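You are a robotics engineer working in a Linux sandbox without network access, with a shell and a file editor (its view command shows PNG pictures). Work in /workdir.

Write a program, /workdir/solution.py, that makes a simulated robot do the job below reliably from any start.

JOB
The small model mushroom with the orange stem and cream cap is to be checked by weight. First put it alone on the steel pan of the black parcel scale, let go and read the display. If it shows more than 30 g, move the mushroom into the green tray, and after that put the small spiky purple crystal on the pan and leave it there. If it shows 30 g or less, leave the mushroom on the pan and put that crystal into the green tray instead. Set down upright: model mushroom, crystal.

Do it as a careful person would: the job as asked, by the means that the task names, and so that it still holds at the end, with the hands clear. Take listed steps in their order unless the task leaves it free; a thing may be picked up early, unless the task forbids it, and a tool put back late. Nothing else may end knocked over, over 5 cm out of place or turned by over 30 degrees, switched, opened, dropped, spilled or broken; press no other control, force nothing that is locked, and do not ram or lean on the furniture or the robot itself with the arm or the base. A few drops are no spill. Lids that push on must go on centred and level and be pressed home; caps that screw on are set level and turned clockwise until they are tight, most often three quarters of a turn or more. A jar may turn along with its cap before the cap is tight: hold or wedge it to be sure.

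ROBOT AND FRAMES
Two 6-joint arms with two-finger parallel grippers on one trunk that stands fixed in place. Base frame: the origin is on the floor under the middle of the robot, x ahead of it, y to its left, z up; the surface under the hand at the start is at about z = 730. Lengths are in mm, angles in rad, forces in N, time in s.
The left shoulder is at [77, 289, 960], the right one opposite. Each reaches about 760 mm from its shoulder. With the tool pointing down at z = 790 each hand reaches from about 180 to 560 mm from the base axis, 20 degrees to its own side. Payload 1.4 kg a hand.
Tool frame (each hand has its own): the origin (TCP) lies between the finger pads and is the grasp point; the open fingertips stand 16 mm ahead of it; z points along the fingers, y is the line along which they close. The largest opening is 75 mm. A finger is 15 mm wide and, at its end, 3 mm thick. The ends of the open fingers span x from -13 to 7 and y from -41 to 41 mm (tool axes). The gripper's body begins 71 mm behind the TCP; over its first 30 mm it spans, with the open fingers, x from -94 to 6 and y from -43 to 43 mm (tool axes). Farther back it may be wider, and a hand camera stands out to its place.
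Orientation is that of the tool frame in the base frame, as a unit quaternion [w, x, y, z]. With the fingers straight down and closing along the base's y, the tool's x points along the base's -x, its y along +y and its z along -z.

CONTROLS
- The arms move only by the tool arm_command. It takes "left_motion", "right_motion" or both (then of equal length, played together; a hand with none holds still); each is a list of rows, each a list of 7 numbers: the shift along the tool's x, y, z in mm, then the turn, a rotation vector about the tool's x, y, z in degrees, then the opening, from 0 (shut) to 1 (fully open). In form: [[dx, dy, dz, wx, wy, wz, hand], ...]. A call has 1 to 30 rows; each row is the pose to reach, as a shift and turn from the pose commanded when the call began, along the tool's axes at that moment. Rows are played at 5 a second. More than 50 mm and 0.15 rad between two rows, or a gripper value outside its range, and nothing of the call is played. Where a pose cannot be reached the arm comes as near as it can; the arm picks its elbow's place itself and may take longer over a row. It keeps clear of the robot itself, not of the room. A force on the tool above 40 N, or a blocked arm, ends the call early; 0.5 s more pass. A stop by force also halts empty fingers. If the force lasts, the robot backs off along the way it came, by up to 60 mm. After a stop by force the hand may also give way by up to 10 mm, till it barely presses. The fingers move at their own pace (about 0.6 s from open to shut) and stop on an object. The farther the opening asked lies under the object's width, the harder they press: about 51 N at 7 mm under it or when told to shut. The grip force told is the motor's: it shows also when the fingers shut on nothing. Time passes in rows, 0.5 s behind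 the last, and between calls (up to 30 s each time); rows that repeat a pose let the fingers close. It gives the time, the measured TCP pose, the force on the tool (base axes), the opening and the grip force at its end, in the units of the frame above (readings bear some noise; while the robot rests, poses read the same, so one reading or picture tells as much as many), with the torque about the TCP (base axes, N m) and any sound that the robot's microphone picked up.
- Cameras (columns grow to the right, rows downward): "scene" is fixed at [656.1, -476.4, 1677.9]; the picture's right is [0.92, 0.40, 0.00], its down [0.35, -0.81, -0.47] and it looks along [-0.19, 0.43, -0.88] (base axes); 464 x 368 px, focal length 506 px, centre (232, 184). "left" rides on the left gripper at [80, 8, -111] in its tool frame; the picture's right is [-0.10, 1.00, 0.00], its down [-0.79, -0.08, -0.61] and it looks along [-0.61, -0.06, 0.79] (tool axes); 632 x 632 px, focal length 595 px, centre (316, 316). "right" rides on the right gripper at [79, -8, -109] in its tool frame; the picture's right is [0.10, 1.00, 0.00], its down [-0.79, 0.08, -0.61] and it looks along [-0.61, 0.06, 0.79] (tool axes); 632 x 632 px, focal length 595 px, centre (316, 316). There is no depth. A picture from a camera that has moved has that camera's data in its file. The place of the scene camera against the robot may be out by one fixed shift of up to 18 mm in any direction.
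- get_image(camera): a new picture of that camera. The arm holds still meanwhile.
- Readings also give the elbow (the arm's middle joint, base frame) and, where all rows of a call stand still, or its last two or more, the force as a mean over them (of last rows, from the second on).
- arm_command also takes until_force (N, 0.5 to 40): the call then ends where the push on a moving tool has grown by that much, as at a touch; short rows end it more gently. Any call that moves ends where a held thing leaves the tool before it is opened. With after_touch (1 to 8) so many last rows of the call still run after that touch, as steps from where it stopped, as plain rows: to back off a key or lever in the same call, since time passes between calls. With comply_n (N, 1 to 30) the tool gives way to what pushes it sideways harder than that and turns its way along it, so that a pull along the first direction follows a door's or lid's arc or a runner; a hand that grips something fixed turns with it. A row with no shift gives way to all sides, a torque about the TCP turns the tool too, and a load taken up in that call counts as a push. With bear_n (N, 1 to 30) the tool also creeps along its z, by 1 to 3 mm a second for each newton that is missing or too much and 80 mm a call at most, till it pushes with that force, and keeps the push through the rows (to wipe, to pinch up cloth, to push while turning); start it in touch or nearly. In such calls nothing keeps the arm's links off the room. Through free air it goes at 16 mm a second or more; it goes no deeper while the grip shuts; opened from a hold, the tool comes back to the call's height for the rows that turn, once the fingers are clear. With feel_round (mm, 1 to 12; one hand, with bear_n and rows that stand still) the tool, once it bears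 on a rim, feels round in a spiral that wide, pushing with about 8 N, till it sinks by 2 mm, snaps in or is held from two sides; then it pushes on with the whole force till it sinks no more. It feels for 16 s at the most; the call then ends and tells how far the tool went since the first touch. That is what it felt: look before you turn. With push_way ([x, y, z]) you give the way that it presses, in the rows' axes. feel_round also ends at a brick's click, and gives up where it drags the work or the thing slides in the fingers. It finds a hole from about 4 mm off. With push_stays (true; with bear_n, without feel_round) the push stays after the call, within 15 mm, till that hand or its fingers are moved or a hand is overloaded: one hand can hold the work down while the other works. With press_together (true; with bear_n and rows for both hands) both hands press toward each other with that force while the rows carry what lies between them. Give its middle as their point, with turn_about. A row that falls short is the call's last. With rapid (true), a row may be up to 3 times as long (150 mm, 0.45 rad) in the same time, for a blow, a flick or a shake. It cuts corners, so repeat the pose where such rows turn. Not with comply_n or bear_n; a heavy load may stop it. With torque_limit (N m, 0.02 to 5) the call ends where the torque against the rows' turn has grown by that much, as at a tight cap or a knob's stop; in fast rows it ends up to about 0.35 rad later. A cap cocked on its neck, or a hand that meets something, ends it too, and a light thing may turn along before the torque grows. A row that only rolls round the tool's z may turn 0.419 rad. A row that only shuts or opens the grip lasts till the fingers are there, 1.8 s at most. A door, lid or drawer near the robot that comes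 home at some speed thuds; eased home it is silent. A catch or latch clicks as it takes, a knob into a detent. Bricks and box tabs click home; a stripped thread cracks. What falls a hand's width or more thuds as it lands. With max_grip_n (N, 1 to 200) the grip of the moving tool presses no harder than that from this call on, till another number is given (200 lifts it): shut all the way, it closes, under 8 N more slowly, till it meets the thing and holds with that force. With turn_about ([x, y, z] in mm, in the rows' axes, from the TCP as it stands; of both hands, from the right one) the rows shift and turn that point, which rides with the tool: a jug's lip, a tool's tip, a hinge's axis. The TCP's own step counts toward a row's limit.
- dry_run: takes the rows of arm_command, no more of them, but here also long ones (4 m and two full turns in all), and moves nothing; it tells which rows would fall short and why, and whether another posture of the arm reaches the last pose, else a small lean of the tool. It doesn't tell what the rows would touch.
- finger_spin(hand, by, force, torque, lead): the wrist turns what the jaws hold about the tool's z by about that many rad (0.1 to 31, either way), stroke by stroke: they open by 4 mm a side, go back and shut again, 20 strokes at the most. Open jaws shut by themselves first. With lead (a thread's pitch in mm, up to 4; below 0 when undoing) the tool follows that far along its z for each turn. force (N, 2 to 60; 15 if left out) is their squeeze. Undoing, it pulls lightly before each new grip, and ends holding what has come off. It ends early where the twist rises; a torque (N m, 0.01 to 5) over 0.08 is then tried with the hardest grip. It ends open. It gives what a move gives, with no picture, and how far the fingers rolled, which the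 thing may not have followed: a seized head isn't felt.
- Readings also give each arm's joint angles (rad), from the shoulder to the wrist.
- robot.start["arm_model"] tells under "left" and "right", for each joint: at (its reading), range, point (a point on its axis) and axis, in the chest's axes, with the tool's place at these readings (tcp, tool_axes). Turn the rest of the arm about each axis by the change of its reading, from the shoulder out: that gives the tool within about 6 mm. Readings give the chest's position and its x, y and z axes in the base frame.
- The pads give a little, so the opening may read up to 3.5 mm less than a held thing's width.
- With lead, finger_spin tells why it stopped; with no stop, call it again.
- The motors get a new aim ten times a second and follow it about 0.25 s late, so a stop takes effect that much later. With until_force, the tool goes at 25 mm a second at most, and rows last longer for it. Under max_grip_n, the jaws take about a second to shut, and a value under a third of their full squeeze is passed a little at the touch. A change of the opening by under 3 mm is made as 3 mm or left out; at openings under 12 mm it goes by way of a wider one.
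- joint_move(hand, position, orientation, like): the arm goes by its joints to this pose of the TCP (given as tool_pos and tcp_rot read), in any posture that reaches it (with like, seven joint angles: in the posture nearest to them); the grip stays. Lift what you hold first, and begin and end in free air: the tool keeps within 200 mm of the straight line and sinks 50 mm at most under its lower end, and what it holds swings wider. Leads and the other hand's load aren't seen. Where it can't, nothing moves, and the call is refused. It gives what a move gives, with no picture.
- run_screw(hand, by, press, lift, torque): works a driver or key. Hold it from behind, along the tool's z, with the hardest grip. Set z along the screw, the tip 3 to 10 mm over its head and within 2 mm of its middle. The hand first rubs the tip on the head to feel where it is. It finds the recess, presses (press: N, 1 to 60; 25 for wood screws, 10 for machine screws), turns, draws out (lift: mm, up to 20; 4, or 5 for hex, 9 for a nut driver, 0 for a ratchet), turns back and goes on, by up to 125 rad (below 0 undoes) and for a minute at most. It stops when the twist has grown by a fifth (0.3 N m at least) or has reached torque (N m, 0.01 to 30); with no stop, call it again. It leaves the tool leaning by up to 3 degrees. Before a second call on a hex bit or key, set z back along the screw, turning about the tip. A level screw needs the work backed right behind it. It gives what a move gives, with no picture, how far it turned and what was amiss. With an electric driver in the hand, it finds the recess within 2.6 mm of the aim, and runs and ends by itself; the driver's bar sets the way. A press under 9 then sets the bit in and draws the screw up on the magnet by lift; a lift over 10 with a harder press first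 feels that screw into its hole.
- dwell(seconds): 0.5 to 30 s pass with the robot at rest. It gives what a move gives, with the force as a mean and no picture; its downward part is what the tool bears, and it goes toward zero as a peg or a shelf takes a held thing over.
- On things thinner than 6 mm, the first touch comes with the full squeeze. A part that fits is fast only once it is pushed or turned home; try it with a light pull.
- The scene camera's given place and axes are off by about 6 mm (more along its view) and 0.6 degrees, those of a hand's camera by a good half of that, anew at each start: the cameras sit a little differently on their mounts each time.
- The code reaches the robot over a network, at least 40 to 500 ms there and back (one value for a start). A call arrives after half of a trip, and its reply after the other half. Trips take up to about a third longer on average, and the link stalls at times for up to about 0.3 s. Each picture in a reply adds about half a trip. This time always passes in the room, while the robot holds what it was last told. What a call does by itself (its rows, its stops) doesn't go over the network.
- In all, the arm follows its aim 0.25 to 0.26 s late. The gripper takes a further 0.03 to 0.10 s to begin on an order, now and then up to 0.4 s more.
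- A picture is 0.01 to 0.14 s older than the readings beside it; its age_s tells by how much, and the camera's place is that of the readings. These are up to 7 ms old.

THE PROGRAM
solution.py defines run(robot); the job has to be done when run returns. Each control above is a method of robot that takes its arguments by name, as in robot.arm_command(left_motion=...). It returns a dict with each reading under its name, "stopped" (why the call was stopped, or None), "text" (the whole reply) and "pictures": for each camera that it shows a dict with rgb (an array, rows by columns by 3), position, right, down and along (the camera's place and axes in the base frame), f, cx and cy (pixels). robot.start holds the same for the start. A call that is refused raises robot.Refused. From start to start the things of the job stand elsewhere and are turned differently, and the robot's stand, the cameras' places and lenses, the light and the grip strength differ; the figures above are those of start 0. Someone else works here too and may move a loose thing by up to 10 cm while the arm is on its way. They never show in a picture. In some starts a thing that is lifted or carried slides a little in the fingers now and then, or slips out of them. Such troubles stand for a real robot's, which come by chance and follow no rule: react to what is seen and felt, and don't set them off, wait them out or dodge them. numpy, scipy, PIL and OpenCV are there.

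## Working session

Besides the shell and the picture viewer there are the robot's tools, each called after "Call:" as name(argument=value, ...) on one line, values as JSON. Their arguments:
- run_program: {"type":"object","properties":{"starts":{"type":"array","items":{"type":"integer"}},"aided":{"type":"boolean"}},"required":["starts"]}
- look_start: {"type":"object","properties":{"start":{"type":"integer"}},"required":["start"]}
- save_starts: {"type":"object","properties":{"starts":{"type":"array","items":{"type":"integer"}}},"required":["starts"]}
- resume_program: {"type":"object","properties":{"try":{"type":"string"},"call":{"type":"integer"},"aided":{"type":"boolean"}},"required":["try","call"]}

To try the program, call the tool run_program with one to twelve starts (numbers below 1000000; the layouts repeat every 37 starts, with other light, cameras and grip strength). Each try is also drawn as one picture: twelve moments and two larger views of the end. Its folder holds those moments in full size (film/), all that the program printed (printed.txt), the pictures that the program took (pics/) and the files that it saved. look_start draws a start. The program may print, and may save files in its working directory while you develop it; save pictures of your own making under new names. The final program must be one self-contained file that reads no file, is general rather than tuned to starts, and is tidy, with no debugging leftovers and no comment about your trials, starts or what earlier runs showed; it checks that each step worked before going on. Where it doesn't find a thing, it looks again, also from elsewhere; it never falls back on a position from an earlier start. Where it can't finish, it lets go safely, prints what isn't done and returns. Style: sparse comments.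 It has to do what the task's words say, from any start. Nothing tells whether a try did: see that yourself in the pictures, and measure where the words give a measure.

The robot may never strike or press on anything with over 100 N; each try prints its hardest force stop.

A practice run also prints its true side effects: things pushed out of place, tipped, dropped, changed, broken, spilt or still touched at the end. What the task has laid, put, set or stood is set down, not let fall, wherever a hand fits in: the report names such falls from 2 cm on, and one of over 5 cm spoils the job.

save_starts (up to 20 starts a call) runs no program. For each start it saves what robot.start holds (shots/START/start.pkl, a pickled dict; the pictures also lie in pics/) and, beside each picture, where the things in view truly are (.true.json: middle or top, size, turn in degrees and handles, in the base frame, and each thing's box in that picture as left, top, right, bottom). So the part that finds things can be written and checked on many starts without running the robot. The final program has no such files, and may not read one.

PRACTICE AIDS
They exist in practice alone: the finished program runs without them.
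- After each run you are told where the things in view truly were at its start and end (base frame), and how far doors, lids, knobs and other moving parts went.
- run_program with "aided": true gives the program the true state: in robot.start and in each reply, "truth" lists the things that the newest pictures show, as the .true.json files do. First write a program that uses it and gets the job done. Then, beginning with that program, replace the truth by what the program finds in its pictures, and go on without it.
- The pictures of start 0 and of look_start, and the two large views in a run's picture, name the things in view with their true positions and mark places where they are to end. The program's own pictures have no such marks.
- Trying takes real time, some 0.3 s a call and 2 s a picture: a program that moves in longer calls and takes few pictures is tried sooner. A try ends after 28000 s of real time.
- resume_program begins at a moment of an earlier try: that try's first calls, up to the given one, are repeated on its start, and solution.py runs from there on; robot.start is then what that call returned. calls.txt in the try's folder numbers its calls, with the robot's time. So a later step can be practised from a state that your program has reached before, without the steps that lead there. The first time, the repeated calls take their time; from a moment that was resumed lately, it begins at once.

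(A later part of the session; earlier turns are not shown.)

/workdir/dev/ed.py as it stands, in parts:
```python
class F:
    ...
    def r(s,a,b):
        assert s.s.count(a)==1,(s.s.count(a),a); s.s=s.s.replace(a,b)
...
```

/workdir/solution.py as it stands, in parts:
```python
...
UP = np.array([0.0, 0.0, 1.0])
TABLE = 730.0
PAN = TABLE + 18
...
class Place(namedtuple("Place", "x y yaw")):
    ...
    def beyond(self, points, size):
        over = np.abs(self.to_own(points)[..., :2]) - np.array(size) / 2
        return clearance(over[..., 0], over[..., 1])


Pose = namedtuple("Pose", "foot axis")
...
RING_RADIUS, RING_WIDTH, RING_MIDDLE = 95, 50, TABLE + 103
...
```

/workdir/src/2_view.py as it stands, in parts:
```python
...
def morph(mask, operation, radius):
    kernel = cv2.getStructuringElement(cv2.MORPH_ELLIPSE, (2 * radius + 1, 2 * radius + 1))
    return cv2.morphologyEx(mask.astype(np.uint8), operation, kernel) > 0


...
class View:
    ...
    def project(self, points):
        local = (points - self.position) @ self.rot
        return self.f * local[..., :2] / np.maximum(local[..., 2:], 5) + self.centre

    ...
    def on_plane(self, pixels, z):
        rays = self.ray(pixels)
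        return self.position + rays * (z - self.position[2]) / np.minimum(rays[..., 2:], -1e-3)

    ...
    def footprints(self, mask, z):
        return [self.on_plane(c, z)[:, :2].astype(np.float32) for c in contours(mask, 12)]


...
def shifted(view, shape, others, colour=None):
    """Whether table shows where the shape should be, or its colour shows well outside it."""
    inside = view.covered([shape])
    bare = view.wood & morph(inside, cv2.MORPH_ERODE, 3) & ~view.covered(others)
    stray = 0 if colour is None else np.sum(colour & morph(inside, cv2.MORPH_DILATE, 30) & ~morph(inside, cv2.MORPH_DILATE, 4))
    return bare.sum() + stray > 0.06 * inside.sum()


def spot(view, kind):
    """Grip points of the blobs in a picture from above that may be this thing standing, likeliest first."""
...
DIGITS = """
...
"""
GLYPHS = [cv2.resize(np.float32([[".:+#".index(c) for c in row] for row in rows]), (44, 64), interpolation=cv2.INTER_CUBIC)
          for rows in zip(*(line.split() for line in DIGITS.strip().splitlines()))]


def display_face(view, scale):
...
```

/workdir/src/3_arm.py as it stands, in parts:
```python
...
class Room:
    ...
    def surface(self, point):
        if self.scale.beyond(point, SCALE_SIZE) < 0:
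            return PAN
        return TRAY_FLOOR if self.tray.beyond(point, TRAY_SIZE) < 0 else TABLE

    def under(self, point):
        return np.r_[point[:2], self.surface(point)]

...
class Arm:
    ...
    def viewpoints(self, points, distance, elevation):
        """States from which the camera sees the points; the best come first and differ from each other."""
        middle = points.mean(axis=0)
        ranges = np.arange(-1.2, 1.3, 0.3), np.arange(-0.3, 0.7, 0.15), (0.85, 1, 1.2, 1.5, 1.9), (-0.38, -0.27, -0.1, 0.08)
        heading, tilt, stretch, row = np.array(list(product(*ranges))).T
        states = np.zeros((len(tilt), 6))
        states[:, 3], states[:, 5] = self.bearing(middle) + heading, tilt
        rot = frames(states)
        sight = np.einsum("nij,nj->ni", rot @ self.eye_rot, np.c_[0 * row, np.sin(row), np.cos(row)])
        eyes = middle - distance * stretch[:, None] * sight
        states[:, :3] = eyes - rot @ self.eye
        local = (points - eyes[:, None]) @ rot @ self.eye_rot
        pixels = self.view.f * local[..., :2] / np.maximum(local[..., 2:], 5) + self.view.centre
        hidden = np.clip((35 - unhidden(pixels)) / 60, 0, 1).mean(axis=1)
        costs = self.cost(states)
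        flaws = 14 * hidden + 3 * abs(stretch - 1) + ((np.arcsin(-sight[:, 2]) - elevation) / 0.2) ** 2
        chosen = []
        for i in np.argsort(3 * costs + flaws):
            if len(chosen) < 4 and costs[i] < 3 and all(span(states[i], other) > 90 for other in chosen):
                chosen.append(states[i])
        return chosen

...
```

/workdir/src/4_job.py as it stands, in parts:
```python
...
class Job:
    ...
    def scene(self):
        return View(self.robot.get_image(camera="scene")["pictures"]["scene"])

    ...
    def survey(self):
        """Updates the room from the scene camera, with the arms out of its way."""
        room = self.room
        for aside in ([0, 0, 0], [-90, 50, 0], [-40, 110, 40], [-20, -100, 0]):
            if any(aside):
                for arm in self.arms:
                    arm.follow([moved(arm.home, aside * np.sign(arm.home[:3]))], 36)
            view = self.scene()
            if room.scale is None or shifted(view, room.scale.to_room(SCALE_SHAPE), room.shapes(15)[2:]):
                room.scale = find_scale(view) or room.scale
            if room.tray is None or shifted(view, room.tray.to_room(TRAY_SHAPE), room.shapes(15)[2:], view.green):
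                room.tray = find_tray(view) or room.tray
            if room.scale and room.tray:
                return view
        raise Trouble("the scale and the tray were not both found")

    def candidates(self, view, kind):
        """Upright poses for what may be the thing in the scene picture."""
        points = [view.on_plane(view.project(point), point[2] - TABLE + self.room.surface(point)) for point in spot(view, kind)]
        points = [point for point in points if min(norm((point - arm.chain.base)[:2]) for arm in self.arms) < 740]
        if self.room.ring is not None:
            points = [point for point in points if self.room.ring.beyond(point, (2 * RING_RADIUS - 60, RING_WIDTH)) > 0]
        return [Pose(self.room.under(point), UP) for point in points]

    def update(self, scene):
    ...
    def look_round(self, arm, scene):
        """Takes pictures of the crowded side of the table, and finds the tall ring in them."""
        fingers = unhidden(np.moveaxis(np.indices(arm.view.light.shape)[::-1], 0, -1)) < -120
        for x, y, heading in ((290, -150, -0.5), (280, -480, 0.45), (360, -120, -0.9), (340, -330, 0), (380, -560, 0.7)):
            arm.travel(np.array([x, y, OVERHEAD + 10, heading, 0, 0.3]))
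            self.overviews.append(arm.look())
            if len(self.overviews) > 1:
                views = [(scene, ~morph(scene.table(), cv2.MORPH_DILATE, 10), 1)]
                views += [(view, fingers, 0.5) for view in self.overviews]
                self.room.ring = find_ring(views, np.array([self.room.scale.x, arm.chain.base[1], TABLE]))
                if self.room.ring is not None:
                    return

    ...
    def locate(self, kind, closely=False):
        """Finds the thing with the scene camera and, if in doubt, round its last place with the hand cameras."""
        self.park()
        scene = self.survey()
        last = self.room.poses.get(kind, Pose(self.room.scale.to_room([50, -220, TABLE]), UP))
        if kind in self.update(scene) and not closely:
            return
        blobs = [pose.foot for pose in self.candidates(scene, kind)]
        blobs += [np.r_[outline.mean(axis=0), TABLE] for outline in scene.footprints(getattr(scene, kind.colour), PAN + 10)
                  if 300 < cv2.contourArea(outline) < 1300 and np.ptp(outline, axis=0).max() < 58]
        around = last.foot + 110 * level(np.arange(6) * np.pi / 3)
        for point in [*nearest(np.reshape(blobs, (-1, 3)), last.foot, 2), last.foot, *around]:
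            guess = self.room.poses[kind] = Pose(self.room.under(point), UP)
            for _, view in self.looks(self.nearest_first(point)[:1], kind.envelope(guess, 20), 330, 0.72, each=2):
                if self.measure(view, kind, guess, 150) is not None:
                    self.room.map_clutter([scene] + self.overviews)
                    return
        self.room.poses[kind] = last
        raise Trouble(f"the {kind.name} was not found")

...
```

```bash
cd /workdir && cp -r src dev/src_v3 && python3 - <<'E'
import sys
sys.path.insert(0,'dev')
from ed import F
with F('src/2_view.py') as f:
    f.r('''    stray = 0 if colour is None else np.sum(colour & morph(inside, cv2.MORPH_DILATE, 30) & ~morph(inside, cv2.MORPH_DILATE, 4))
''','''    around = morph(inside, cv2.MORPH_DILATE, 30) & ~morph(inside, cv2.MORPH_DILATE, 4)
    stray = 0 if colour is None else np.sum(colour & around)
''')
    f.r('''GLYPHS = [cv2.resize(np.float32([[".:+#".index(c) for c in row] for row in rows]), (44, 64), interpolation=cv2.INTER_CUBIC)
          for rows in zip(*(line.split() for line in DIGITS.strip().splitlines()))]
''','''GLYPHS = [
    cv2.resize(np.float32([[".:+#".index(c) for c in row] for row in rows]), (44, 64), interpolation=cv2.INTER_CUBIC)
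    for rows in zip(*(line.split() for line in DIGITS.strip().splitlines()))]
''')
with F('src/3_arm.py') as f:
    f.r('''        ranges = np.arange(-1.2, 1.3, 0.3), np.arange(-0.3, 0.7, 0.15), (0.85, 1, 1.2, 1.5, 1.9), (-0.38, -0.27, -0.1, 0.08)
        heading, tilt, stretch, row = np.array(list(product(*ranges))).T
''','''        headings, tilts = np.arange(-1.2, 1.3, 0.3), np.arange(-0.3, 0.7, 0.15)
        stretches, rows = (0.85, 1, 1.2, 1.5, 1.9), (-0.38, -0.27, -0.1, 0.08)
        heading, tilt, stretch, row = np.array(list(product(headings, tilts, stretches, rows))).T
''')
with F('src/4_job.py') as f:
    f.r('''        points = [view.on_plane(view.project(point), point[2] - TABLE + self.room.surface(point)) for point in spot(view, kind)]
        points = [point for point in points if min(norm((point - arm.chain.base)[:2]) for arm in self.arms) < 740]
        if self.room.ring is not None:
            points = [point for point in points if self.room.ring.beyond(point, (2 * RING_RADIUS - 60, RING_WIDTH)) > 0]
        return [Pose(self.room.under(point), UP) for point in points]
''','''        room = self.room
        points = [view.on_plane(view.project(p), p[2] - TABLE + room.surface(p)) for p in spot(view, kind)]
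        points = [p for p in points if min(norm((p - arm.chain.base)[:2]) for arm in self.arms) < 740]
        if room.ring is not None:
            points = [p for p in points if room.ring.beyond(p, (2 * RING_RADIUS - 60, RING_WIDTH)) > 0]
        return [Pose(room.under(p), UP) for p in points]
''')
    f.r('''        for x, y, heading in ((290, -150, -0.5), (280, -480, 0.45), (360, -120, -0.9), (340, -330, 0), (380, -560, 0.7)):
''','''        stations = (290, -150, -0.5), (280, -480, 0.45), (360, -120, -0.9), (340, -330, 0), (380, -560, 0.7)
        for x, y, heading in stations:
''')
    f.r('''        blobs += [np.r_[outline.mean(axis=0), TABLE] for outline in scene.footprints(getattr(scene, kind.colour), PAN + 10)
                  if 300 < cv2.contourArea(outline) < 1300 and np.ptp(outline, axis=0).max() < 58]
''','''        for outline in scene.footprints(getattr(scene, kind.colour), PAN + 10):
            if 300 < cv2.contourArea(outline) < 1300 and np.ptp(outline, axis=0).max() < 58:
                blobs.append(np.r_[outline.mean(axis=0), TABLE])
''')
E
awk 'length>120{print FILENAME": "FNR": "length}' src/*.py; python3 dev/build.py dbg light; tail -3 solution.py; cat dev/glyphs.txt | head -20
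```

```text
LIMIT_G = 100
.:++#+:.. ..:++:... .:++++:.. .:+##+:.. ...:+++.. :++###+:. .:+##+:.. +######+: .:+##+:.. .:+##+:..
:#####+:. :+###:... :#####+:. :##+###:. ...:##+.. :##++++:. :+#####:. +++++##+: :##++##:. :##+##+:.
:#+:.+#:: :#++#:... +#+::+#+: +#:..+#+: ..:+##+.. :#+...... :#+:.:+:: .....+#:. +#+..+#+: +#:..+#+:
+#:..+#+: .::+#:... ::...+#+: .....+#+: ..+#+#+.. :#+:..... +#:...... ....+#+.. +#+..+#+: +#:..+#+:
+#:..+#+: ..:+#:... ....:+#:: ...:+#+:. .:++:++.. :#####+.. +#++++:.. ...:#+:.. :++++#+:. +#:..+#+:
+#:..:#+: ..:+#:... ...:+#+.. ..:##+:.. :++::++.. :##++##+: +###+##:. ...+#+... .+####+.. +#+::+##:
+#:..:#+: ..:+#:... ..:+#+:.. ..::+##:. ++:.:++.. .:...+##: +#+:.+#+: ..:+#:... :#+::+#+: :+#####+:
+#:..:#+: ..:+#:... .:+#+.... .....:#+: +#+++##+: .....:##+ +#:..:#+: ..+#+.... +#:..:#+: ..:::+#+:
:#+..+#+: ...+#:... :##:..... ++:..:#+: ++######+ :+:..:##: +#+..:#+: ..+#:.... +#:..:##: .:...+#+:
:##++##:. .::+#+::. +#++::::. +#++:+#+: ....:+#:. :#+++##+: :##+:+#+: .:+#:.... :#+::+#+: :#+++##:.
.:+###+.. :######+: +######+: :+####+:. ....:++.. .+####+.. .:####+:. .:++:.... .+####+:. .+####+..
...::.... .:::::::. ::::::::. ..::::... ......:.. ..::::... ...:::... ..::..... ..::::... ..:::....
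......... ......... ......... ......... ......... ......... ......... ......... ......... .........
```

Call:
run_program(starts=[52,54,56,58,60,63], aided=true)

```text
start 52: the program ran to its end; ended at 150 s after 104 calls; force stops 0; side effects: none; picture: runs/022_start52/film.png
truly, at the start (base frame, mm): model mushroom middle [464.0, -277.0, 761.0], turned -105.0 degrees; parcel scale pan top [468.0, 40.0, 748.0], turned -90.0 degrees; finished parts tray middle [666.0, -1.0, 740.0], turned 158.0 degrees; model crystal middle [505.0, -84.0, 751.0], turned -159.0 degrees; parcel scale tare button middle [364.0, -15.0, 749.0], slid to -0.0 (shut 0.0, open 2.0); parcel scale middle [450.0, 40.0, 739.0], turned -90.0 degrees; ring diorama middle [450.0, -415.0, 829.0], turned -142.0 degrees; model cat middle [369.0, -318.0, 750.0], turned -126.0 degrees; model penguin middle [385.0, -200.0, 747.0], turned -144.0 degrees; model turtle middle [386.0, -258.0, 738.0], turned -121.0 degrees; model frog middle [450.0, -210.0, 745.0], turned -142.0 degrees
truly, at the end (base frame, mm): model mushroom middle [473.0, 38.0, 779.0], turned -3.0 degrees; finished parts tray middle [663.0, -2.0, 740.0], turned 158.0 degrees; model crystal middle [657.0, 9.0, 755.0], turned 127.0 degrees; ring diorama middle [450.0, -415.0, 829.0], turned -142.0 degrees; model cat middle [369.0, -318.0, 750.0], turned -126.0 degrees; model turtle middle [386.0, -258.0, 738.0], turned -121.0 degrees; model penguin middle [385.0, -200.0, 747.0], turned -144.0 degrees; model frog middle [450.0, -210.0, 745.0], turned -142.0 degrees
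truly, parts that move: parcel scale tare button slides from 0 (shut) to 2 (open) mm: -0 at the start, -0 to -0 on the way, -0 at the end; first jointed lizard sixth link turns from -30 (shut) to 30 (open) degrees: -14 at the start, -14 to -14 on the way, -14 at the end; first jointed lizard fifth link turns from -30 (shut) to 30 (open) degrees: -22 at the start, -22 to -22 on the way, -22 at the end; first jointed lizard fourth link turns from -30 (shut) to 30 (open) degrees: -16 at the start, -16 to -16 on the way, -16 at the end; first jointed lizard third link turns from -30 (shut) to 30 (open) degrees: 8 at the start, 8 to 8 on the way, 8 at the end; first jointed lizard second link turns from -30 (shut) to 30 (open) degrees: 18 at the start, 18 to 18 on the way, 18 at the end; second jointed lizard sixth link turns from -30 (shut) to 30 (open) degrees: -14 at the start, -14 to -14 on the way, -14 at the end; second jointed lizard fifth link turns from -30 (shut) to 30 (open) degrees: -22 at the start, -22 to -22 on the way, -22 at the end
The display shows 55 g.
Done.

start 54: the program ran to its end; ended at 300 s after 185 calls; force stops 0; side effects: none; picture: runs/022_start54/film.png
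truly, at the start (base frame, mm): model mushroom middle [560.0, -248.0, 761.0], turned -65.0 degrees; parcel scale pan top [468.0, 40.0, 748.0], turned -90.0 degrees; finished parts tray middle [690.0, 26.0, 740.0], turned -73.0 degrees; model crystal middle [538.0, -127.0, 751.0], turned 9.0 degrees; ring diorama middle [450.0, -415.0, 829.0], turned -142.0 degrees; parcel scale tare button middle [364.0, -15.0, 749.0], slid to -0.0 (shut 0.0, open 2.0); model cat middle [369.0, -318.0, 750.0], turned -126.0 degrees; parcel scale middle [450.0, 40.0, 739.0], turned -90.0 degrees; model turtle middle [386.0, -258.0, 738.0], turned -121.0 degrees; model penguin middle [385.0, -200.0, 747.0], turned -144.0 degrees; model frog middle [450.0, -210.0, 745.0], turned -142.0 degrees
truly, at the end (base frame, mm): model mushroom middle [471.0, 38.0, 779.0], turned -90.0 degrees; parcel scale pan top [468.0, 40.0, 748.0], turned -90.0 degrees; finished parts tray middle [683.0, 31.0, 740.0], turned -72.0 degrees; model crystal middle [673.0, 70.0, 755.0], turned -7.0 degrees; ring diorama middle [450.0, -415.0, 829.0], turned -142.0 degrees; model cat middle [369.0, -318.0, 750.0], turned -126.0 degrees; model turtle middle [386.0, -258.0, 738.0], turned -121.0 degrees; model penguin middle [385.0, -200.0, 747.0], turned -144.0 degrees; model frog middle [450.0, -210.0, 745.0], turned -142.0 degrees
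truly, parts that move: parcel scale tare button slides from 0 (shut) to 2 (open) mm: -0 at the start, -0 to -0 on the way, -0 at the end; first jointed lizard sixth link turns from -30 (shut) to 30 (open) degrees: -14 at the start, -14 to -14 on the way, -14 at the end; first jointed lizard fifth link turns from -30 (shut) to 30 (open) degrees: -22 at the start, -22 to -22 on the way, -22 at the end; first jointed lizard fourth link turns from -30 (shut) to 30 (open) degrees: -16 at the start, -16 to -16 on the way, -16 at the end; second jointed lizard sixth link turns from -30 (shut) to 30 (open) degrees: -14 at the start, -14 to -14 on the way, -14 at the end; first jointed lizard third link turns from -30 (shut) to 30 (open) degrees: 8 at the start, 8 to 8 on the way, 8 at the end; first jointed lizard second link turns from -30 (shut) to 30 (open) degrees: 18 at the start, 18 to 18 on the way, 18 at the end; second jointed lizard fifth link turns from -30 (shut) to 30 (open) degrees: -22 at the start, -22 to -22 on the way, -22 at the end
The display shows 55 g.
Trying again: the crystal is not where it was set down.
Trying again: the mushroom is not where it was.
Trying again: the mushroom is not where it was.
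Trying again: the mushroom is not where it was set down.
Done.

start 56: the program ran to its end; ended at 297 s after 181 calls; force stops 0; side effects: crystal tipped; picture: runs/022_start56/film.png
truly, at the start (base frame, mm): model mushroom middle [499.0, -280.0, 761.0], turned 88.0 degrees; parcel scale pan top [468.0, 40.0, 748.0], turned -90.0 degrees; finished parts tray middle [660.0, -22.0, 740.0], turned 109.0 degrees; model crystal middle [405.0, -106.0, 751.0], turned 123.0 degrees; parcel scale tare button middle [364.0, -15.0, 749.0], slid to -0.0 (shut 0.0, open 2.0); ring diorama middle [450.0, -415.0, 829.0], turned -142.0 degrees; parcel scale middle [450.0, 40.0, 739.0], turned -90.0 degrees; model cat middle [369.0, -318.0, 750.0], turned -126.0 degrees; model turtle middle [386.0, -258.0, 738.0], turned -121.0 degrees; model penguin middle [385.0, -200.0, 747.0], turned -144.0 degrees; model frog middle [450.0, -210.0, 745.0], turned -142.0 degrees
truly, at the end (base frame, mm): model mushroom middle [466.0, 34.0, 779.0], turned -177.0 degrees; finished parts tray middle [661.0, -22.0, 740.0], turned 110.0 degrees; model crystal middle [619.0, -122.0, 745.0], turned -141.0 degrees; ring diorama middle [450.0, -415.0, 829.0], turned -142.0 degrees; model cat middle [369.0, -318.0, 750.0], turned -126.0 degrees; model turtle middle [386.0, -258.0, 738.0], turned -121.0 degrees; model penguin middle [385.0, -200.0, 747.0], turned -144.0 degrees; model frog middle [450.0, -210.0, 745.0], turned -142.0 degrees
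truly, parts that move: parcel scale tare button slides from 0 (shut) to 2 (open) mm: -0 at the start, -0 to -0 on the way, -0 at the end; first jointed lizard sixth link turns from -30 (shut) to 30 (open) degrees: -14 at the start, -14 to -14 on the way, -14 at the end; first jointed lizard fifth link turns from -30 (shut) to 30 (open) degrees: -22 at the start, -22 to -22 on the way, -22 at the end; first jointed lizard fourth link turns from -30 (shut) to 30 (open) degrees: -16 at the start, -16 to -16 on the way, -16 at the end; first jointed lizard third link turns from -30 (shut) to 30 (open) degrees: 8 at the start, 8 to 8 on the way, 8 at the end; first jointed lizard second link turns from -30 (shut) to 30 (open) degrees: 18 at the start, 18 to 18 on the way, 18 at the end; second jointed lizard sixth link turns from -30 (shut) to 30 (open) degrees: -14 at the start, -14 to -14 on the way, -14 at the end; second jointed lizard fifth link turns from -30 (shut) to 30 (open) degrees: -22 at the start, -22 to -22 on the way, -22 at the end
Trying again: the mushroom is not where it was.
The display shows 55 g.
Trying again: the right arm stopped: it fell short.
Trying again: the right arm stopped: stopped in row 8 (right hand): the held thing left the tool; the commanded pose is now the measured one.
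Trying again: the crystal is not where it was.
Trying again: the crystal is not where it was.
Trying again: the crystal is not where it was.
Trying again: the crystal is not where it was.
Trying again: the crystal is not where it was.
Trying again: the crystal is not where it was.
Stopped because the crystal could not be brought to the tray. Not done: standing the crystal on the tray; the last check.

start 58: the program ran to its end; ended at 177 s after 118 calls; force stops 0; side effects: none; picture: runs/022_start58/film.png
truly, at the start (base frame, mm): model mushroom middle [539.0, -78.0, 761.0], turned -154.0 degrees; parcel scale pan top [468.0, 140.0, 748.0], turned -90.0 degrees; finished parts tray middle [653.0, 210.0, 740.0], turned 96.0 degrees; model crystal middle [464.0, -12.0, 751.0], turned 12.0 degrees; ring diorama middle [450.0, -315.0, 829.0], turned -142.0 degrees; parcel scale tare button middle [364.0, 85.0, 749.0], slid to -0.0 (shut 0.0, open 2.0); parcel scale middle [450.0, 140.0, 739.0], turned -90.0 degrees; model cat middle [369.0, -218.0, 750.0], turned -126.0 degrees; model turtle middle [386.0, -158.0, 738.0], turned -121.0 degrees; model penguin middle [385.0, -100.0, 747.0], turned -144.0 degrees; model frog middle [450.0, -110.0, 745.0], turned -142.0 degrees; first jointed lizard sixth link middle [610.0, -198.0, 735.0], turned to -14.0 degrees (shut -30.0, open 30.0); second jointed lizard sixth link middle [645.0, -230.0, 735.0], turned to -14.0 degrees (shut -30.0, open 30.0)
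truly, at the end (base frame, mm): model mushroom middle [473.0, 140.0, 779.0], turned -131.0 degrees; finished parts tray middle [655.0, 209.0, 740.0], turned 96.0 degrees; model crystal middle [656.0, 210.0, 755.0], turned 27.0 degrees; ring diorama middle [450.0, -315.0, 829.0], turned -142.0 degrees; model cat middle [369.0, -218.0, 750.0], turned -126.0 degrees
truly, parts that move: parcel scale tare button slides from 0 (shut) to 2 (open) mm: -0 at the start, -0 to -0 on the way, -0 at the end; first jointed lizard sixth link turns from -30 (shut) to 30 (open) degrees: -14 at the start, -14 to -14 on the way, -14 at the end; second jointed lizard sixth link turns from -30 (shut) to 30 (open) degrees: -14 at the start, -14 to -14 on the way, -14 at the end; first jointed lizard fifth link turns from -30 (shut) to 30 (open) degrees: -22 at the start, -22 to -22 on the way, -22 at the end; first jointed lizard fourth link turns from -30 (shut) to 30 (open) degrees: -16 at the start, -16 to -16 on the way, -16 at the end; first jointed lizard third link turns from -30 (shut) to 30 (open) degrees: 8 at the start, 8 to 8 on the way, 8 at the end; first jointed lizard second link turns from -30 (shut) to 30 (open) degrees: 18 at the start, 18 to 18 on the way, 18 at the end; second jointed lizard fifth link turns from -30 (shut) to 30 (open) degrees: -22 at the start, -22 to -22 on the way, -22 at the end
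Trying again: the mushroom is not where it was.
The display shows 55 g.
Done.

start 60: the program ran to its end; ended at 168 s after 108 calls; force stops 0; side effects: none; picture: runs/022_start60/film.png
truly, at the start (base frame, mm): model mushroom middle [535.0, -159.0, 761.0], turned -151.0 degrees; parcel scale pan top [418.0, 140.0, 748.0], turned -90.0 degrees; finished parts tray middle [591.0, 142.0, 740.0], turned -95.0 degrees; model crystal middle [437.0, 15.0, 751.0], turned 161.0 degrees; parcel scale middle [400.0, 140.0, 739.0], turned -90.0 degrees; parcel scale tare button middle [314.0, 85.0, 749.0], slid to -0.0 (shut 0.0, open 2.0); ring diorama middle [400.0, -315.0, 829.0], turned -142.0 degrees; model cat middle [319.0, -218.0, 750.0], turned -126.0 degrees; model penguin middle [335.0, -100.0, 747.0], turned -144.0 degrees; model frog middle [400.0, -110.0, 745.0], turned -142.0 degrees; model turtle middle [336.0, -158.0, 738.0], turned -121.0 degrees; first jointed lizard sixth link middle [560.0, -198.0, 735.0], turned to -14.0 degrees (shut -30.0, open 30.0)
truly, at the end (base frame, mm): model mushroom middle [423.0, 135.0, 779.0], turned -124.0 degrees; finished parts tray middle [592.0, 136.0, 740.0], turned -94.0 degrees; model crystal middle [584.0, 141.0, 755.0], turned 168.0 degrees; ring diorama middle [400.0, -315.0, 829.0], turned -142.0 degrees; model cat middle [319.0, -218.0, 750.0], turned -126.0 degrees; model turtle middle [336.0, -158.0, 738.0], turned -121.0 degrees
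truly, parts that move: parcel scale tare button slides from 0 (shut) to 2 (open) mm: -0 at the start, -0 to -0 on the way, -0 at the end; first jointed lizard sixth link turns from -30 (shut) to 30 (open) degrees: -14 at the start, -14 to -14 on the way, -14 at the end; first jointed lizard fifth link turns from -30 (shut) to 30 (open) degrees: -22 at the start, -22 to -22 on the way, -22 at the end; second jointed lizard sixth link turns from -30 (shut) to 30 (open) degrees: -14 at the start, -14 to -14 on the way, -14 at the end; first jointed lizard fourth link turns from -30 (shut) to 30 (open) degrees: -16 at the start, -16 to -16 on the way, -16 at the end; first jointed lizard third link turns from -30 (shut) to 30 (open) degrees: 8 at the start, 8 to 8 on the way, 8 at the end; first jointed lizard second link turns from -30 (shut) to 30 (open) degrees: 18 at the start, 18 to 18 on the way, 18 at the end; first jointed lizard first link turns from -30 (shut) to 30 (open) degrees: 14 at the start, 14 to 14 on the way, 14 at the end
Trying again: the mushroom is not where it was.
The display shows 55 g.
Done.

start 63: the program ran to its end; ended at 139 s after 112 calls; force stops 0; side effects: none; picture: runs/022_start63/film.png
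truly, at the start (base frame, mm): model mushroom middle [653.0, -229.0, 761.0], turned -95.0 degrees; parcel scale pan top [518.0, 140.0, 748.0], turned -90.0 degrees; finished parts tray middle [681.0, 166.0, 740.0], turned 88.0 degrees; model crystal middle [530.0, 10.0, 751.0], turned 107.0 degrees; parcel scale tare button middle [414.0, 85.0, 749.0], slid to -0.0 (shut 0.0, open 2.0); parcel scale middle [500.0, 140.0, 739.0], turned -90.0 degrees; ring diorama middle [500.0, -315.0, 829.0], turned -142.0 degrees; model cat middle [419.0, -218.0, 750.0], turned -126.0 degrees; model penguin middle [435.0, -100.0, 747.0], turned -144.0 degrees; model frog middle [500.0, -110.0, 745.0], turned -142.0 degrees; model turtle middle [436.0, -158.0, 738.0], turned -121.0 degrees
truly, at the end (base frame, mm): model mushroom middle [521.0, 140.0, 779.0], turned -3.0 degrees; finished parts tray middle [681.0, 166.0, 740.0], turned 88.0 degrees; model crystal middle [688.0, 161.0, 755.0], turned 78.0 degrees; ring diorama middle [500.0, -315.0, 829.0], turned -142.0 degrees; model cat middle [419.0, -218.0, 750.0], turned -126.0 degrees
truly, parts that move: parcel scale tare button slides from 0 (shut) to 2 (open) mm: -0 at the start, -0 to -0 on the way, -0 at the end; first jointed lizard sixth link turns from -30 (shut) to 30 (open) degrees: -14 at the start, -14.8 to -14 on the way, -14.8 at the end; first jointed lizard fifth link turns from -30 (shut) to 30 (open) degrees: -22 at the start, -26 to -22 on the way, -26 at the end; first jointed lizard fourth link turns from -30 (shut) to 30 (open) degrees: -16 at the start, -19.2 to -16 on the way, -19.2 at the end; first jointed lizard third link turns from -30 (shut) to 30 (open) degrees: 8 at the start, 7.1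 to 8 on the way, 7.1 at the end; first jointed lizard second link turns from -30 (shut) to 30 (open) degrees: 18 at the start, 17.9 to 18 on the way, 17.9 at the end; second jointed lizard sixth link turns from -30 (shut) to 30 (open) degrees: -14 at the start, -14 to -14 on the way, -14 at the end; second jointed lizard fifth link turns from -30 (shut) to 30 (open) degrees: -22 at the start, -22 to -22 on the way, -22 at the end
The display shows 55 g.
Done.
```

```bash
cd /workdir && grep -n "read_face\|TROUBLE\|STOPPED\|MOVED\|SOUND\|cheapest" runs/022_start56/log.txt | cut -c1-220; awk '/read_face/{c++} c>=2' runs/022_start56/log.txt | cut -c1-260 | head -70
```

```text
45: 47.4 #32 cheapest_move 7.1 ('right', array([ 518. , -279.1,  761.9,  -60.4,    0. ,   40. ]), array([484.3,  40.8, 779.9,  38.8,   0. ,  40. ]))
49: 51.5 #34 pick TROUBLE the mushroom is not where it was
62: 62.4 #40 cheapest_move 6.3 ('right', array([ 598.4, -242. ,  763.6,  -44.5,    0. ,   25. ]), array([481.8,  38.8, 781.6,  38.8,   0. ,  25. ]))
101:105.7 #71 read_face 55
106:108.2 #73 read_face 55
122:112.7 #77 cheapest_move 8.9 ('right', array([ 415.1, -104.4,  749.9,   28.9,    0. ,   45. ]), array([673.8, -20.9, 753.9,  24.5,   0. ,  45. ]))
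135:128.0 #89 STOPPED stopped in row 3 (right hand): the held thing left the tool; the commanded pose is now the measured one
136:128.0 #89 grip TROUBLE the right arm stopped: stopped in row 3 (right hand): the held thing left the tool; the commanded pose is now the measured one
137:128.0 #89 pick TROUBLE the right arm stopped: stopped in row 3 (right hand): the held thing left the tool; the commanded pose is now the measured one
159:148.3 #109 follow TROUBLE the right arm stopped: it fell short
170:155.9 #113 cheapest_move 8.9 ('right', array([ 414.5, -104.2,  749.9,   28.9,    0. ,   45. ]), array([673.8, -20.9, 753.9,  24.5,   0. ,  45. ]))
189:174.2 #129 MOVED finished parts tray [660.0, -22.0, 740.0] [661.0, -22.0, 740.0]
190:174.2 #129 STOPPED stopped in row 8 (right hand): the held thing left the tool; the commanded pose is now the measured one
191:174.2 #129 follow TROUBLE the right arm stopped: stopped in row 8 (right hand): the held thing left the tool; the commanded pose is now the measured one
192:174.2 #129 place TROUBLE the right arm stopped: stopped in row 8 (right hand): the held thing left the tool; the commanded pose is now the measured one
206:186.7 #136 cheapest_move 23.6 ('right', array([ 641.5, -109.8,  758.4,  -97.1,   11.5,  -43.4]), array([674. , -20.8, 753.3,  24.5,   0. ,  50. ]))
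207:186.7 #136 cheapest_move 23.6 ('right', array([ 641.5, -109.8,  758.4,  -97.1,   11.5,  -43.4]), array([674. , -20.8, 753.3,  24.5,   0. ,  50. ]))
211:194.5 #138 pick TROUBLE the crystal is not where it was
224:205.6 #144 cheapest_move 466.7 ('right', array([ 642.6, -109.6,  756.2,  -96.9,   11.5,  -48.5]), array([674.5, -20.6, 752.3,  24.5,   0. ,  60. ]))
225:205.6 #144 cheapest_move 51.5 ('right', array([ 642.7, -109.1,  756. ,  -96.9,   11.5,  -43.5]), array([408.5, -93.4, 756.7, 150. ,   0. , -28.4]))
229:213.3 #146 pick TROUBLE the crystal is not where it was
242:224.4 #152 cheapest_move 27.1 ('right', array([ 641.3, -109.8,  758.4,  -97.5,   11.5,  -43.4]), array([674. , -20.8, 753.3,  24.5,   0. ,  50. ]))
243:224.4 #152 cheapest_move 27.1 ('right', array([ 641.3, -109.8,  758.4,  -97.5,   11.5,  -43.4]), array([674. , -20.8, 753.3,  24.5,   0. ,  50. ]))
247:232.0 #154 pick TROUBLE the crystal is not where it was
260:243.3 #160 cheapest_move 30.2 ('right', array([ 641.5, -109.6,  758.4,  -96.7,   11.5,  -43.4]), array([674. , -20.8, 753.3,  24.5,   0. ,  50. ]))
261:243.3 #160 cheapest_move 30.2 ('right', array([ 641.5, -109.6,  758.4,  -96.7,   11.5,  -43.4]), array([674. , -20.8, 753.3,  24.5,   0. ,  50. ]))
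265:250.6 #162 pick TROUBLE the crystal is not where it was
278:262.1 #168 cheapest_move 31.9 ('right', array([ 641.8, -109.3,  758.4,  -97. ,   11.5,  -43.4]), array([674. , -20.8, 753.3,  24.5,   0. ,  50. ]))
279:262.1 #168 cheapest_move 31.9 ('right', array([ 641.8, -109.3,  758.4,  -97. ,   11.5,  -43.4]), array([674. , -20.8, 753.3,  24.5,   0. ,  50. ]))
283:269.5 #170 pick TROUBLE the crystal is not where it was
296:281.1 #176 cheapest_move 33.3 ('right', array([ 641.8, -109.9,  758.4,  -97.5,   11.5,  -43.4]), array([674. , -20.8, 753.3,  24.5,   0. ,  50. ]))
297:281.1 #176 cheapest_move 33.3 ('right', array([ 641.8, -109.9,  758.4,  -97.5,   11.5,  -43.4]), array([674. , -20.8, 753.3,  24.5,   0. ,  50. ]))
301:288.8 #178 pick TROUBLE the crystal is not where it was
304:292.1 #180 bring TROUBLE the crystal could not be brought to the tray
108.2 #73 read_face 55
108.2 #73 route [327.4 235.5 927.3 -18.4  -0.3  -2.7] [310.1 356.1 955.2  10.1  -0.1   8.2] cost [0. 0. 0.]
112.7 #74 follow l to [ 272.2  497.6 1010.    43.     0.    20.1] err [-0.3  0.8 -1.6  0.2  0.  -0.1] lead [0.8 1.9 1.5] w 75.0
112.7 #75 survey [470.   43.8  -0. ] [679.6 -18.2   1.9] [([450.0, 40.0, 739.0], -90.0), ([660.0, -22.0, 740.0], 109.0)]
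112.7 #75 candidates mushroom [array([487.8,  37.3, 748. ])]
112.7 #75 candidates crystal [array([ 420.7, -101.4,  730. ])]
112.7 #75 locate ok
112.7 #76 survey [470.   43.8  -0. ] [679.6 -18.2   1.9] [([450.0, 40.0, 739.0], -90.0), ([660.0, -22.0, 740.0], 109.0)]
112.7 #76 candidates mushroom [array([487.8,  37.3, 748. ])]
112.7 #76 candidates crystal [array([ 420.7, -101.4,  730. ])]
112.7 #76 locate ok
112.7 #76 bring ok
112.7 #77 survey [470.   43.8  -0. ] [679.6 -18.2   1.9] [([450.0, 40.0, 739.0], -90.0), ([660.0, -22.0, 740.0], 109.0)]
112.7 #77 candidates mushroom [array([487.8,  37.3, 748. ])]
112.7 #77 candidates crystal [array([ 420.7, -101.4,  730. ])]
112.7 #77 locate ok
112.7 #77 cheapest_move 8.9 ('right', array([ 415.1, -104.4,  749.9,   28.9,    0. ,   45. ]), array([673.8, -20.9, 753.9,  24.5,   0. ,  45. ]))
112.7 #77 route [ 304.  -433.5  969.6  -24.9   -0.1   17.8] [ 360.1 -131.8  866.4   29.3    0.    38.7] cost [0. 0. 0.]
117.5 #78 follow r to [ 371.3 -128.6  799.9   28.9    0.    45. ] err [-1.1  0.4 -1.   0.2  0.3 -0.4] lead [-1.5 -2.  -2.7] w 75.0
117.5 #79 measure crystal (array([ 418.4, -103.6,  733.6]), array([0., 0.])) exp [ 420.7 -101.4  730. ] true ([405.0, -106.0, 751.0], 0, 123.0)
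119.1 #80 follow r to [ 369.  -130.8  803.4   28.9    0.    45. ] err [-3.6 -0.2 -2.   0.3  0.  -0.8] lead [ 1.5 -1.5  2.6] w 55.0
120.0 #81 follow r to [ 369.  -130.8  803.4   28.9    0.    45. ] err [ 4.7  2.5  3.6 -0.   0.1  0.9] lead [4.6 0.2 4.9] w 55.0
120.8 #82 follow r to [ 369.  -130.8  803.4   28.9    0.    45. ] err [-0.2 -0.5  0.3 -0.1 -0.2  0.1] lead [ 1.  -1.4  1.8] w 55.0
120.8 #83 measure crystal (array([ 418.9, -103.7,  733.5]), array([0., 0.])) exp [ 418.4 -103.6  733.6] true ([405.0, -106.0, 751.0], 0, 123.0)
122.8 #84 follow r to [ 413.4 -106.8  759.4   28.9    0.    45. ] err [-2.7 -0.5 -1.6 -0.1 -0.1 -0.5] lead [3.9 1.4 0.4] w 55.0
122.8 #85 measure crystal (array([ 419.3, -102.8,  731.1]), array([0., 0.])) exp [ 418.9 -103.7  733.5] true ([405.0, -106.0, 751.0], 0, 123.0)
124.0 #86 follow r to [ 413.7 -105.8  751.    28.9    0.    45. ] err [-0.1  1.2  0.1 -0.1 -0.1 -0.3] lead [ 3.8  0.3 -0.4] w 55.0
124.0 #87 measure crystal (array([ 419.7, -102.1,  730.5]), array([0., 0.])) exp [ 419.3 -102.8  731.1] true ([405.0, -106.0, 751.0], 0, 123.0)
124.0 #88 correct_height -0.5
128.0 #89 STOPPED stopped in row 3 (right hand): the held thing left the tool; the commanded pose is now the measured one
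128.0 #89 grip TROUBLE the right arm stopped: stopped in row 3 (right hand): the held thing left the tool; the commanded pose is now the measured one
128.0 #89 pick TROUBLE the right arm stopped: stopped in row 3 (right hand): the held thing left the tool; the commanded pose is now the measured one
129.3 #90 grip 0 23.4 [ 416.2 -103.6  751.7]
129.3 #90 route [ 414.1 -104.8  760.2   28.8   -0.1   45.2] [ 412.  -106.   768.8   28.8   -0.    45. ] cost [4.7 0.  0. ]
131.0 #91 follow r to [ 409.9 -107.3  777.3   28.9    0.    44.8] err [ 1.5  0.1 -0.2 -0.2 -0.1  0.4] lead [-1.2 -1.2  1.9] w 23.4
131.0 #92 check_hold grip in tool [-7.  -0.2  6.5] axis [ 1.5 -0.5] foot [ 419.5 -102.8  755.7] true ([407.0, -104.0, 776.0], 0, 106.0)
132.2 #93 follow r to [ 406.8 -108.9  777.4   28.8   -1.1   46.4] err [ 0.8 -0.1  1.  -0.3  0.2 -0.2] lead [2.2 1.5 3.7] w 23.4
132.2 #94 check_hold grip in tool [-6.9 -0.2  6.6] axis [2.3 1.2] foot [ 415.3 -105.3  757.1] true ([404.0, -108.0, 777.0], 1, 106.0)
133.6 #95 follow r to [ 406.9 -108.9  777.2   28.8   -0.7   48.9] err [ 0.4  0.1  0.5  0.1 -0.3 -0. ] lead [-2.1  0.8 -2.7] w 23.4
133.6 #96 check_hold grip in tool [-6.9 -0.2  6.6] axis [-0.  -0.1] foot [ 415.7 -104.5  756.7] true ([404.0, -108.0, 778.0], 4, 106.0)
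135.0 #97 follow r to [ 407.  -108.9  762.2   28.8   -0.7   48.9] err [-0.9  1.2 -0.7  0.2 -0.1  0.1] lead [-1.9  0.  -2.2] w 23.4
135.0 #98 check_hold grip in tool [-7.8 -0.1  8.5] axis [0.8 0.6] foot [ 416.  -102.7  740.2] true ([403.0, -107.0, 762.0], 4, 107.0)
136.2 #99 nudge [-0.5 -1.  -3. ] [ 405.5 -108.6  758.1]
137.1 #100 nudge [-0.2 -0.6 -3. ] [ 404.7 -109.5  754.7]
137.9 #101 nudge [ 0.3 -0.2 -3. ] [ 404.2 -109.3  751.2]
138.8 #102 nudge [ 0.5 -0.3 -3. ] [ 405.8 -109.5  750.4]
140.2 #103 nudge [-0.3 -0.2 -3. ] [ 407.4 -108.6  750.1]
141.1 #104 nudge [-1.1 -0.6 -3. ] [ 409.2 -107.2  749.7]
142.0 #105 nudge [0.  0.  7.4] [ 407.8 -107.8  750.1]
143.5 #106 grip 31.7 31.7 [ 403.9 -110.   747.2]
144.9 #107 grip 54 53.8 [ 403.2 -109.8  747.2]
146.8 #108 follow r to [ 353.3 -137.5  797.2   29.    -0.8   48.8] err [ 1.4 -0.7  0.6  0.1 -0.1 -0. ] lead [-3.1 -1.  -0.5] w 53.8
146.8 #108 place ok
148.3 #109 follow TROUBLE the right arm stopped: it fell short
148.3 #109 route [ 377.9 -259.4  924.3   -0.5   -0.9   44.4] [ 315.9 -480.5 1036.3  -41.     0.    29.1] cost [0.4 0.  0. ]
152.2 #110 follow r to [ 272.2 -497.8 1010.   -43.     0.    20.1] err [-1.2 -1.  -1.3  0.1 -0.5 -0.5] lead [-0.5  2.6 -3.1] w 74.7
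152.2 #111 survey [470.   43.8  -0. ] [679.6 -18.2   1.9] [([450.0, 40.0, 739.0], -90.0), ([660.0, -22.0, 740.0], 109.0)]
152.2 #111 candidates mushroom [array([487.8,  37.3, 748. ])]
152.2 #111 candidates crystal [array([ 419.1, -102.9,  730. ])]
152.2 #111 candidates crystal [array([ 419.1, -102.9,  730. ])]
152.2 #111 route [ 281.3 -391.3  967.7  -18.9   -0.3   18.8] [ 291.6 -283.8  926.7    5.1   -0.2   18. ] cost [0. 0. 0.]
155.9 #112 follow r to [ 301.9 -176.3  885.8   29.     0.    17.2] err [-6.1 -2.2 -2.1 -0.   0.2 -1.2] lead [7.8 3.8 1.4] w 74.7
155.9 #113 measure crystal (array([ 420. , -101.1,  734.3]), array([0., 0.])) exp [ 418.1 -101.3  730. ] true ([404.0, -106.0, 751.0], 0, 106.0)
155.9 #113 locate ok
155.9 #113 cheapest_move 8.9 ('right', array([ 414.5, -104.2,  749.9,   28.9,    0. ,   45. ]), array([673.8, -20.9, 753.9,  24.5,   0. ,  45. ]))
155.9 #113 route [ 320.8 -161.8  855.7   28.9    0.3   25.8] [ 345.8 -145.1  827.8   28.9    0.1   35.4] cost [0. 0. 0.]
158.7 #114 follow r to [ 370.7 -128.4  799.9   28.9    0.    45. ] err [-6.4 -2.9 -3.8 -0.2  0.1 -0.9] lead [ 3.2  1.6 -0.5] w 74.7
158.7 #115 measure crystal (array([ 416.5, -102.9,  732.6]), array([0., 0.])) exp [ 420.  -101.1  730. ] true ([404.0, -106.0, 751.0], 0, 106.0)
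160.3 #116 follow r to [ 367.1 -130.2  802.5   28.9    0.    45. ] err [-2.4 -0.7 -1.7 -0.1 -0.3 -0.4] lead [4.8 2.1 4.4] w 54.7
161.2 #117 follow r to [ 367.1 -130.2  802.5   28.9    0.    45. ] err [-1.1 -0.6 -0.7 -0.2 -0.1 -0. ] lead [7.  2.7 5.8] w 54.7
```

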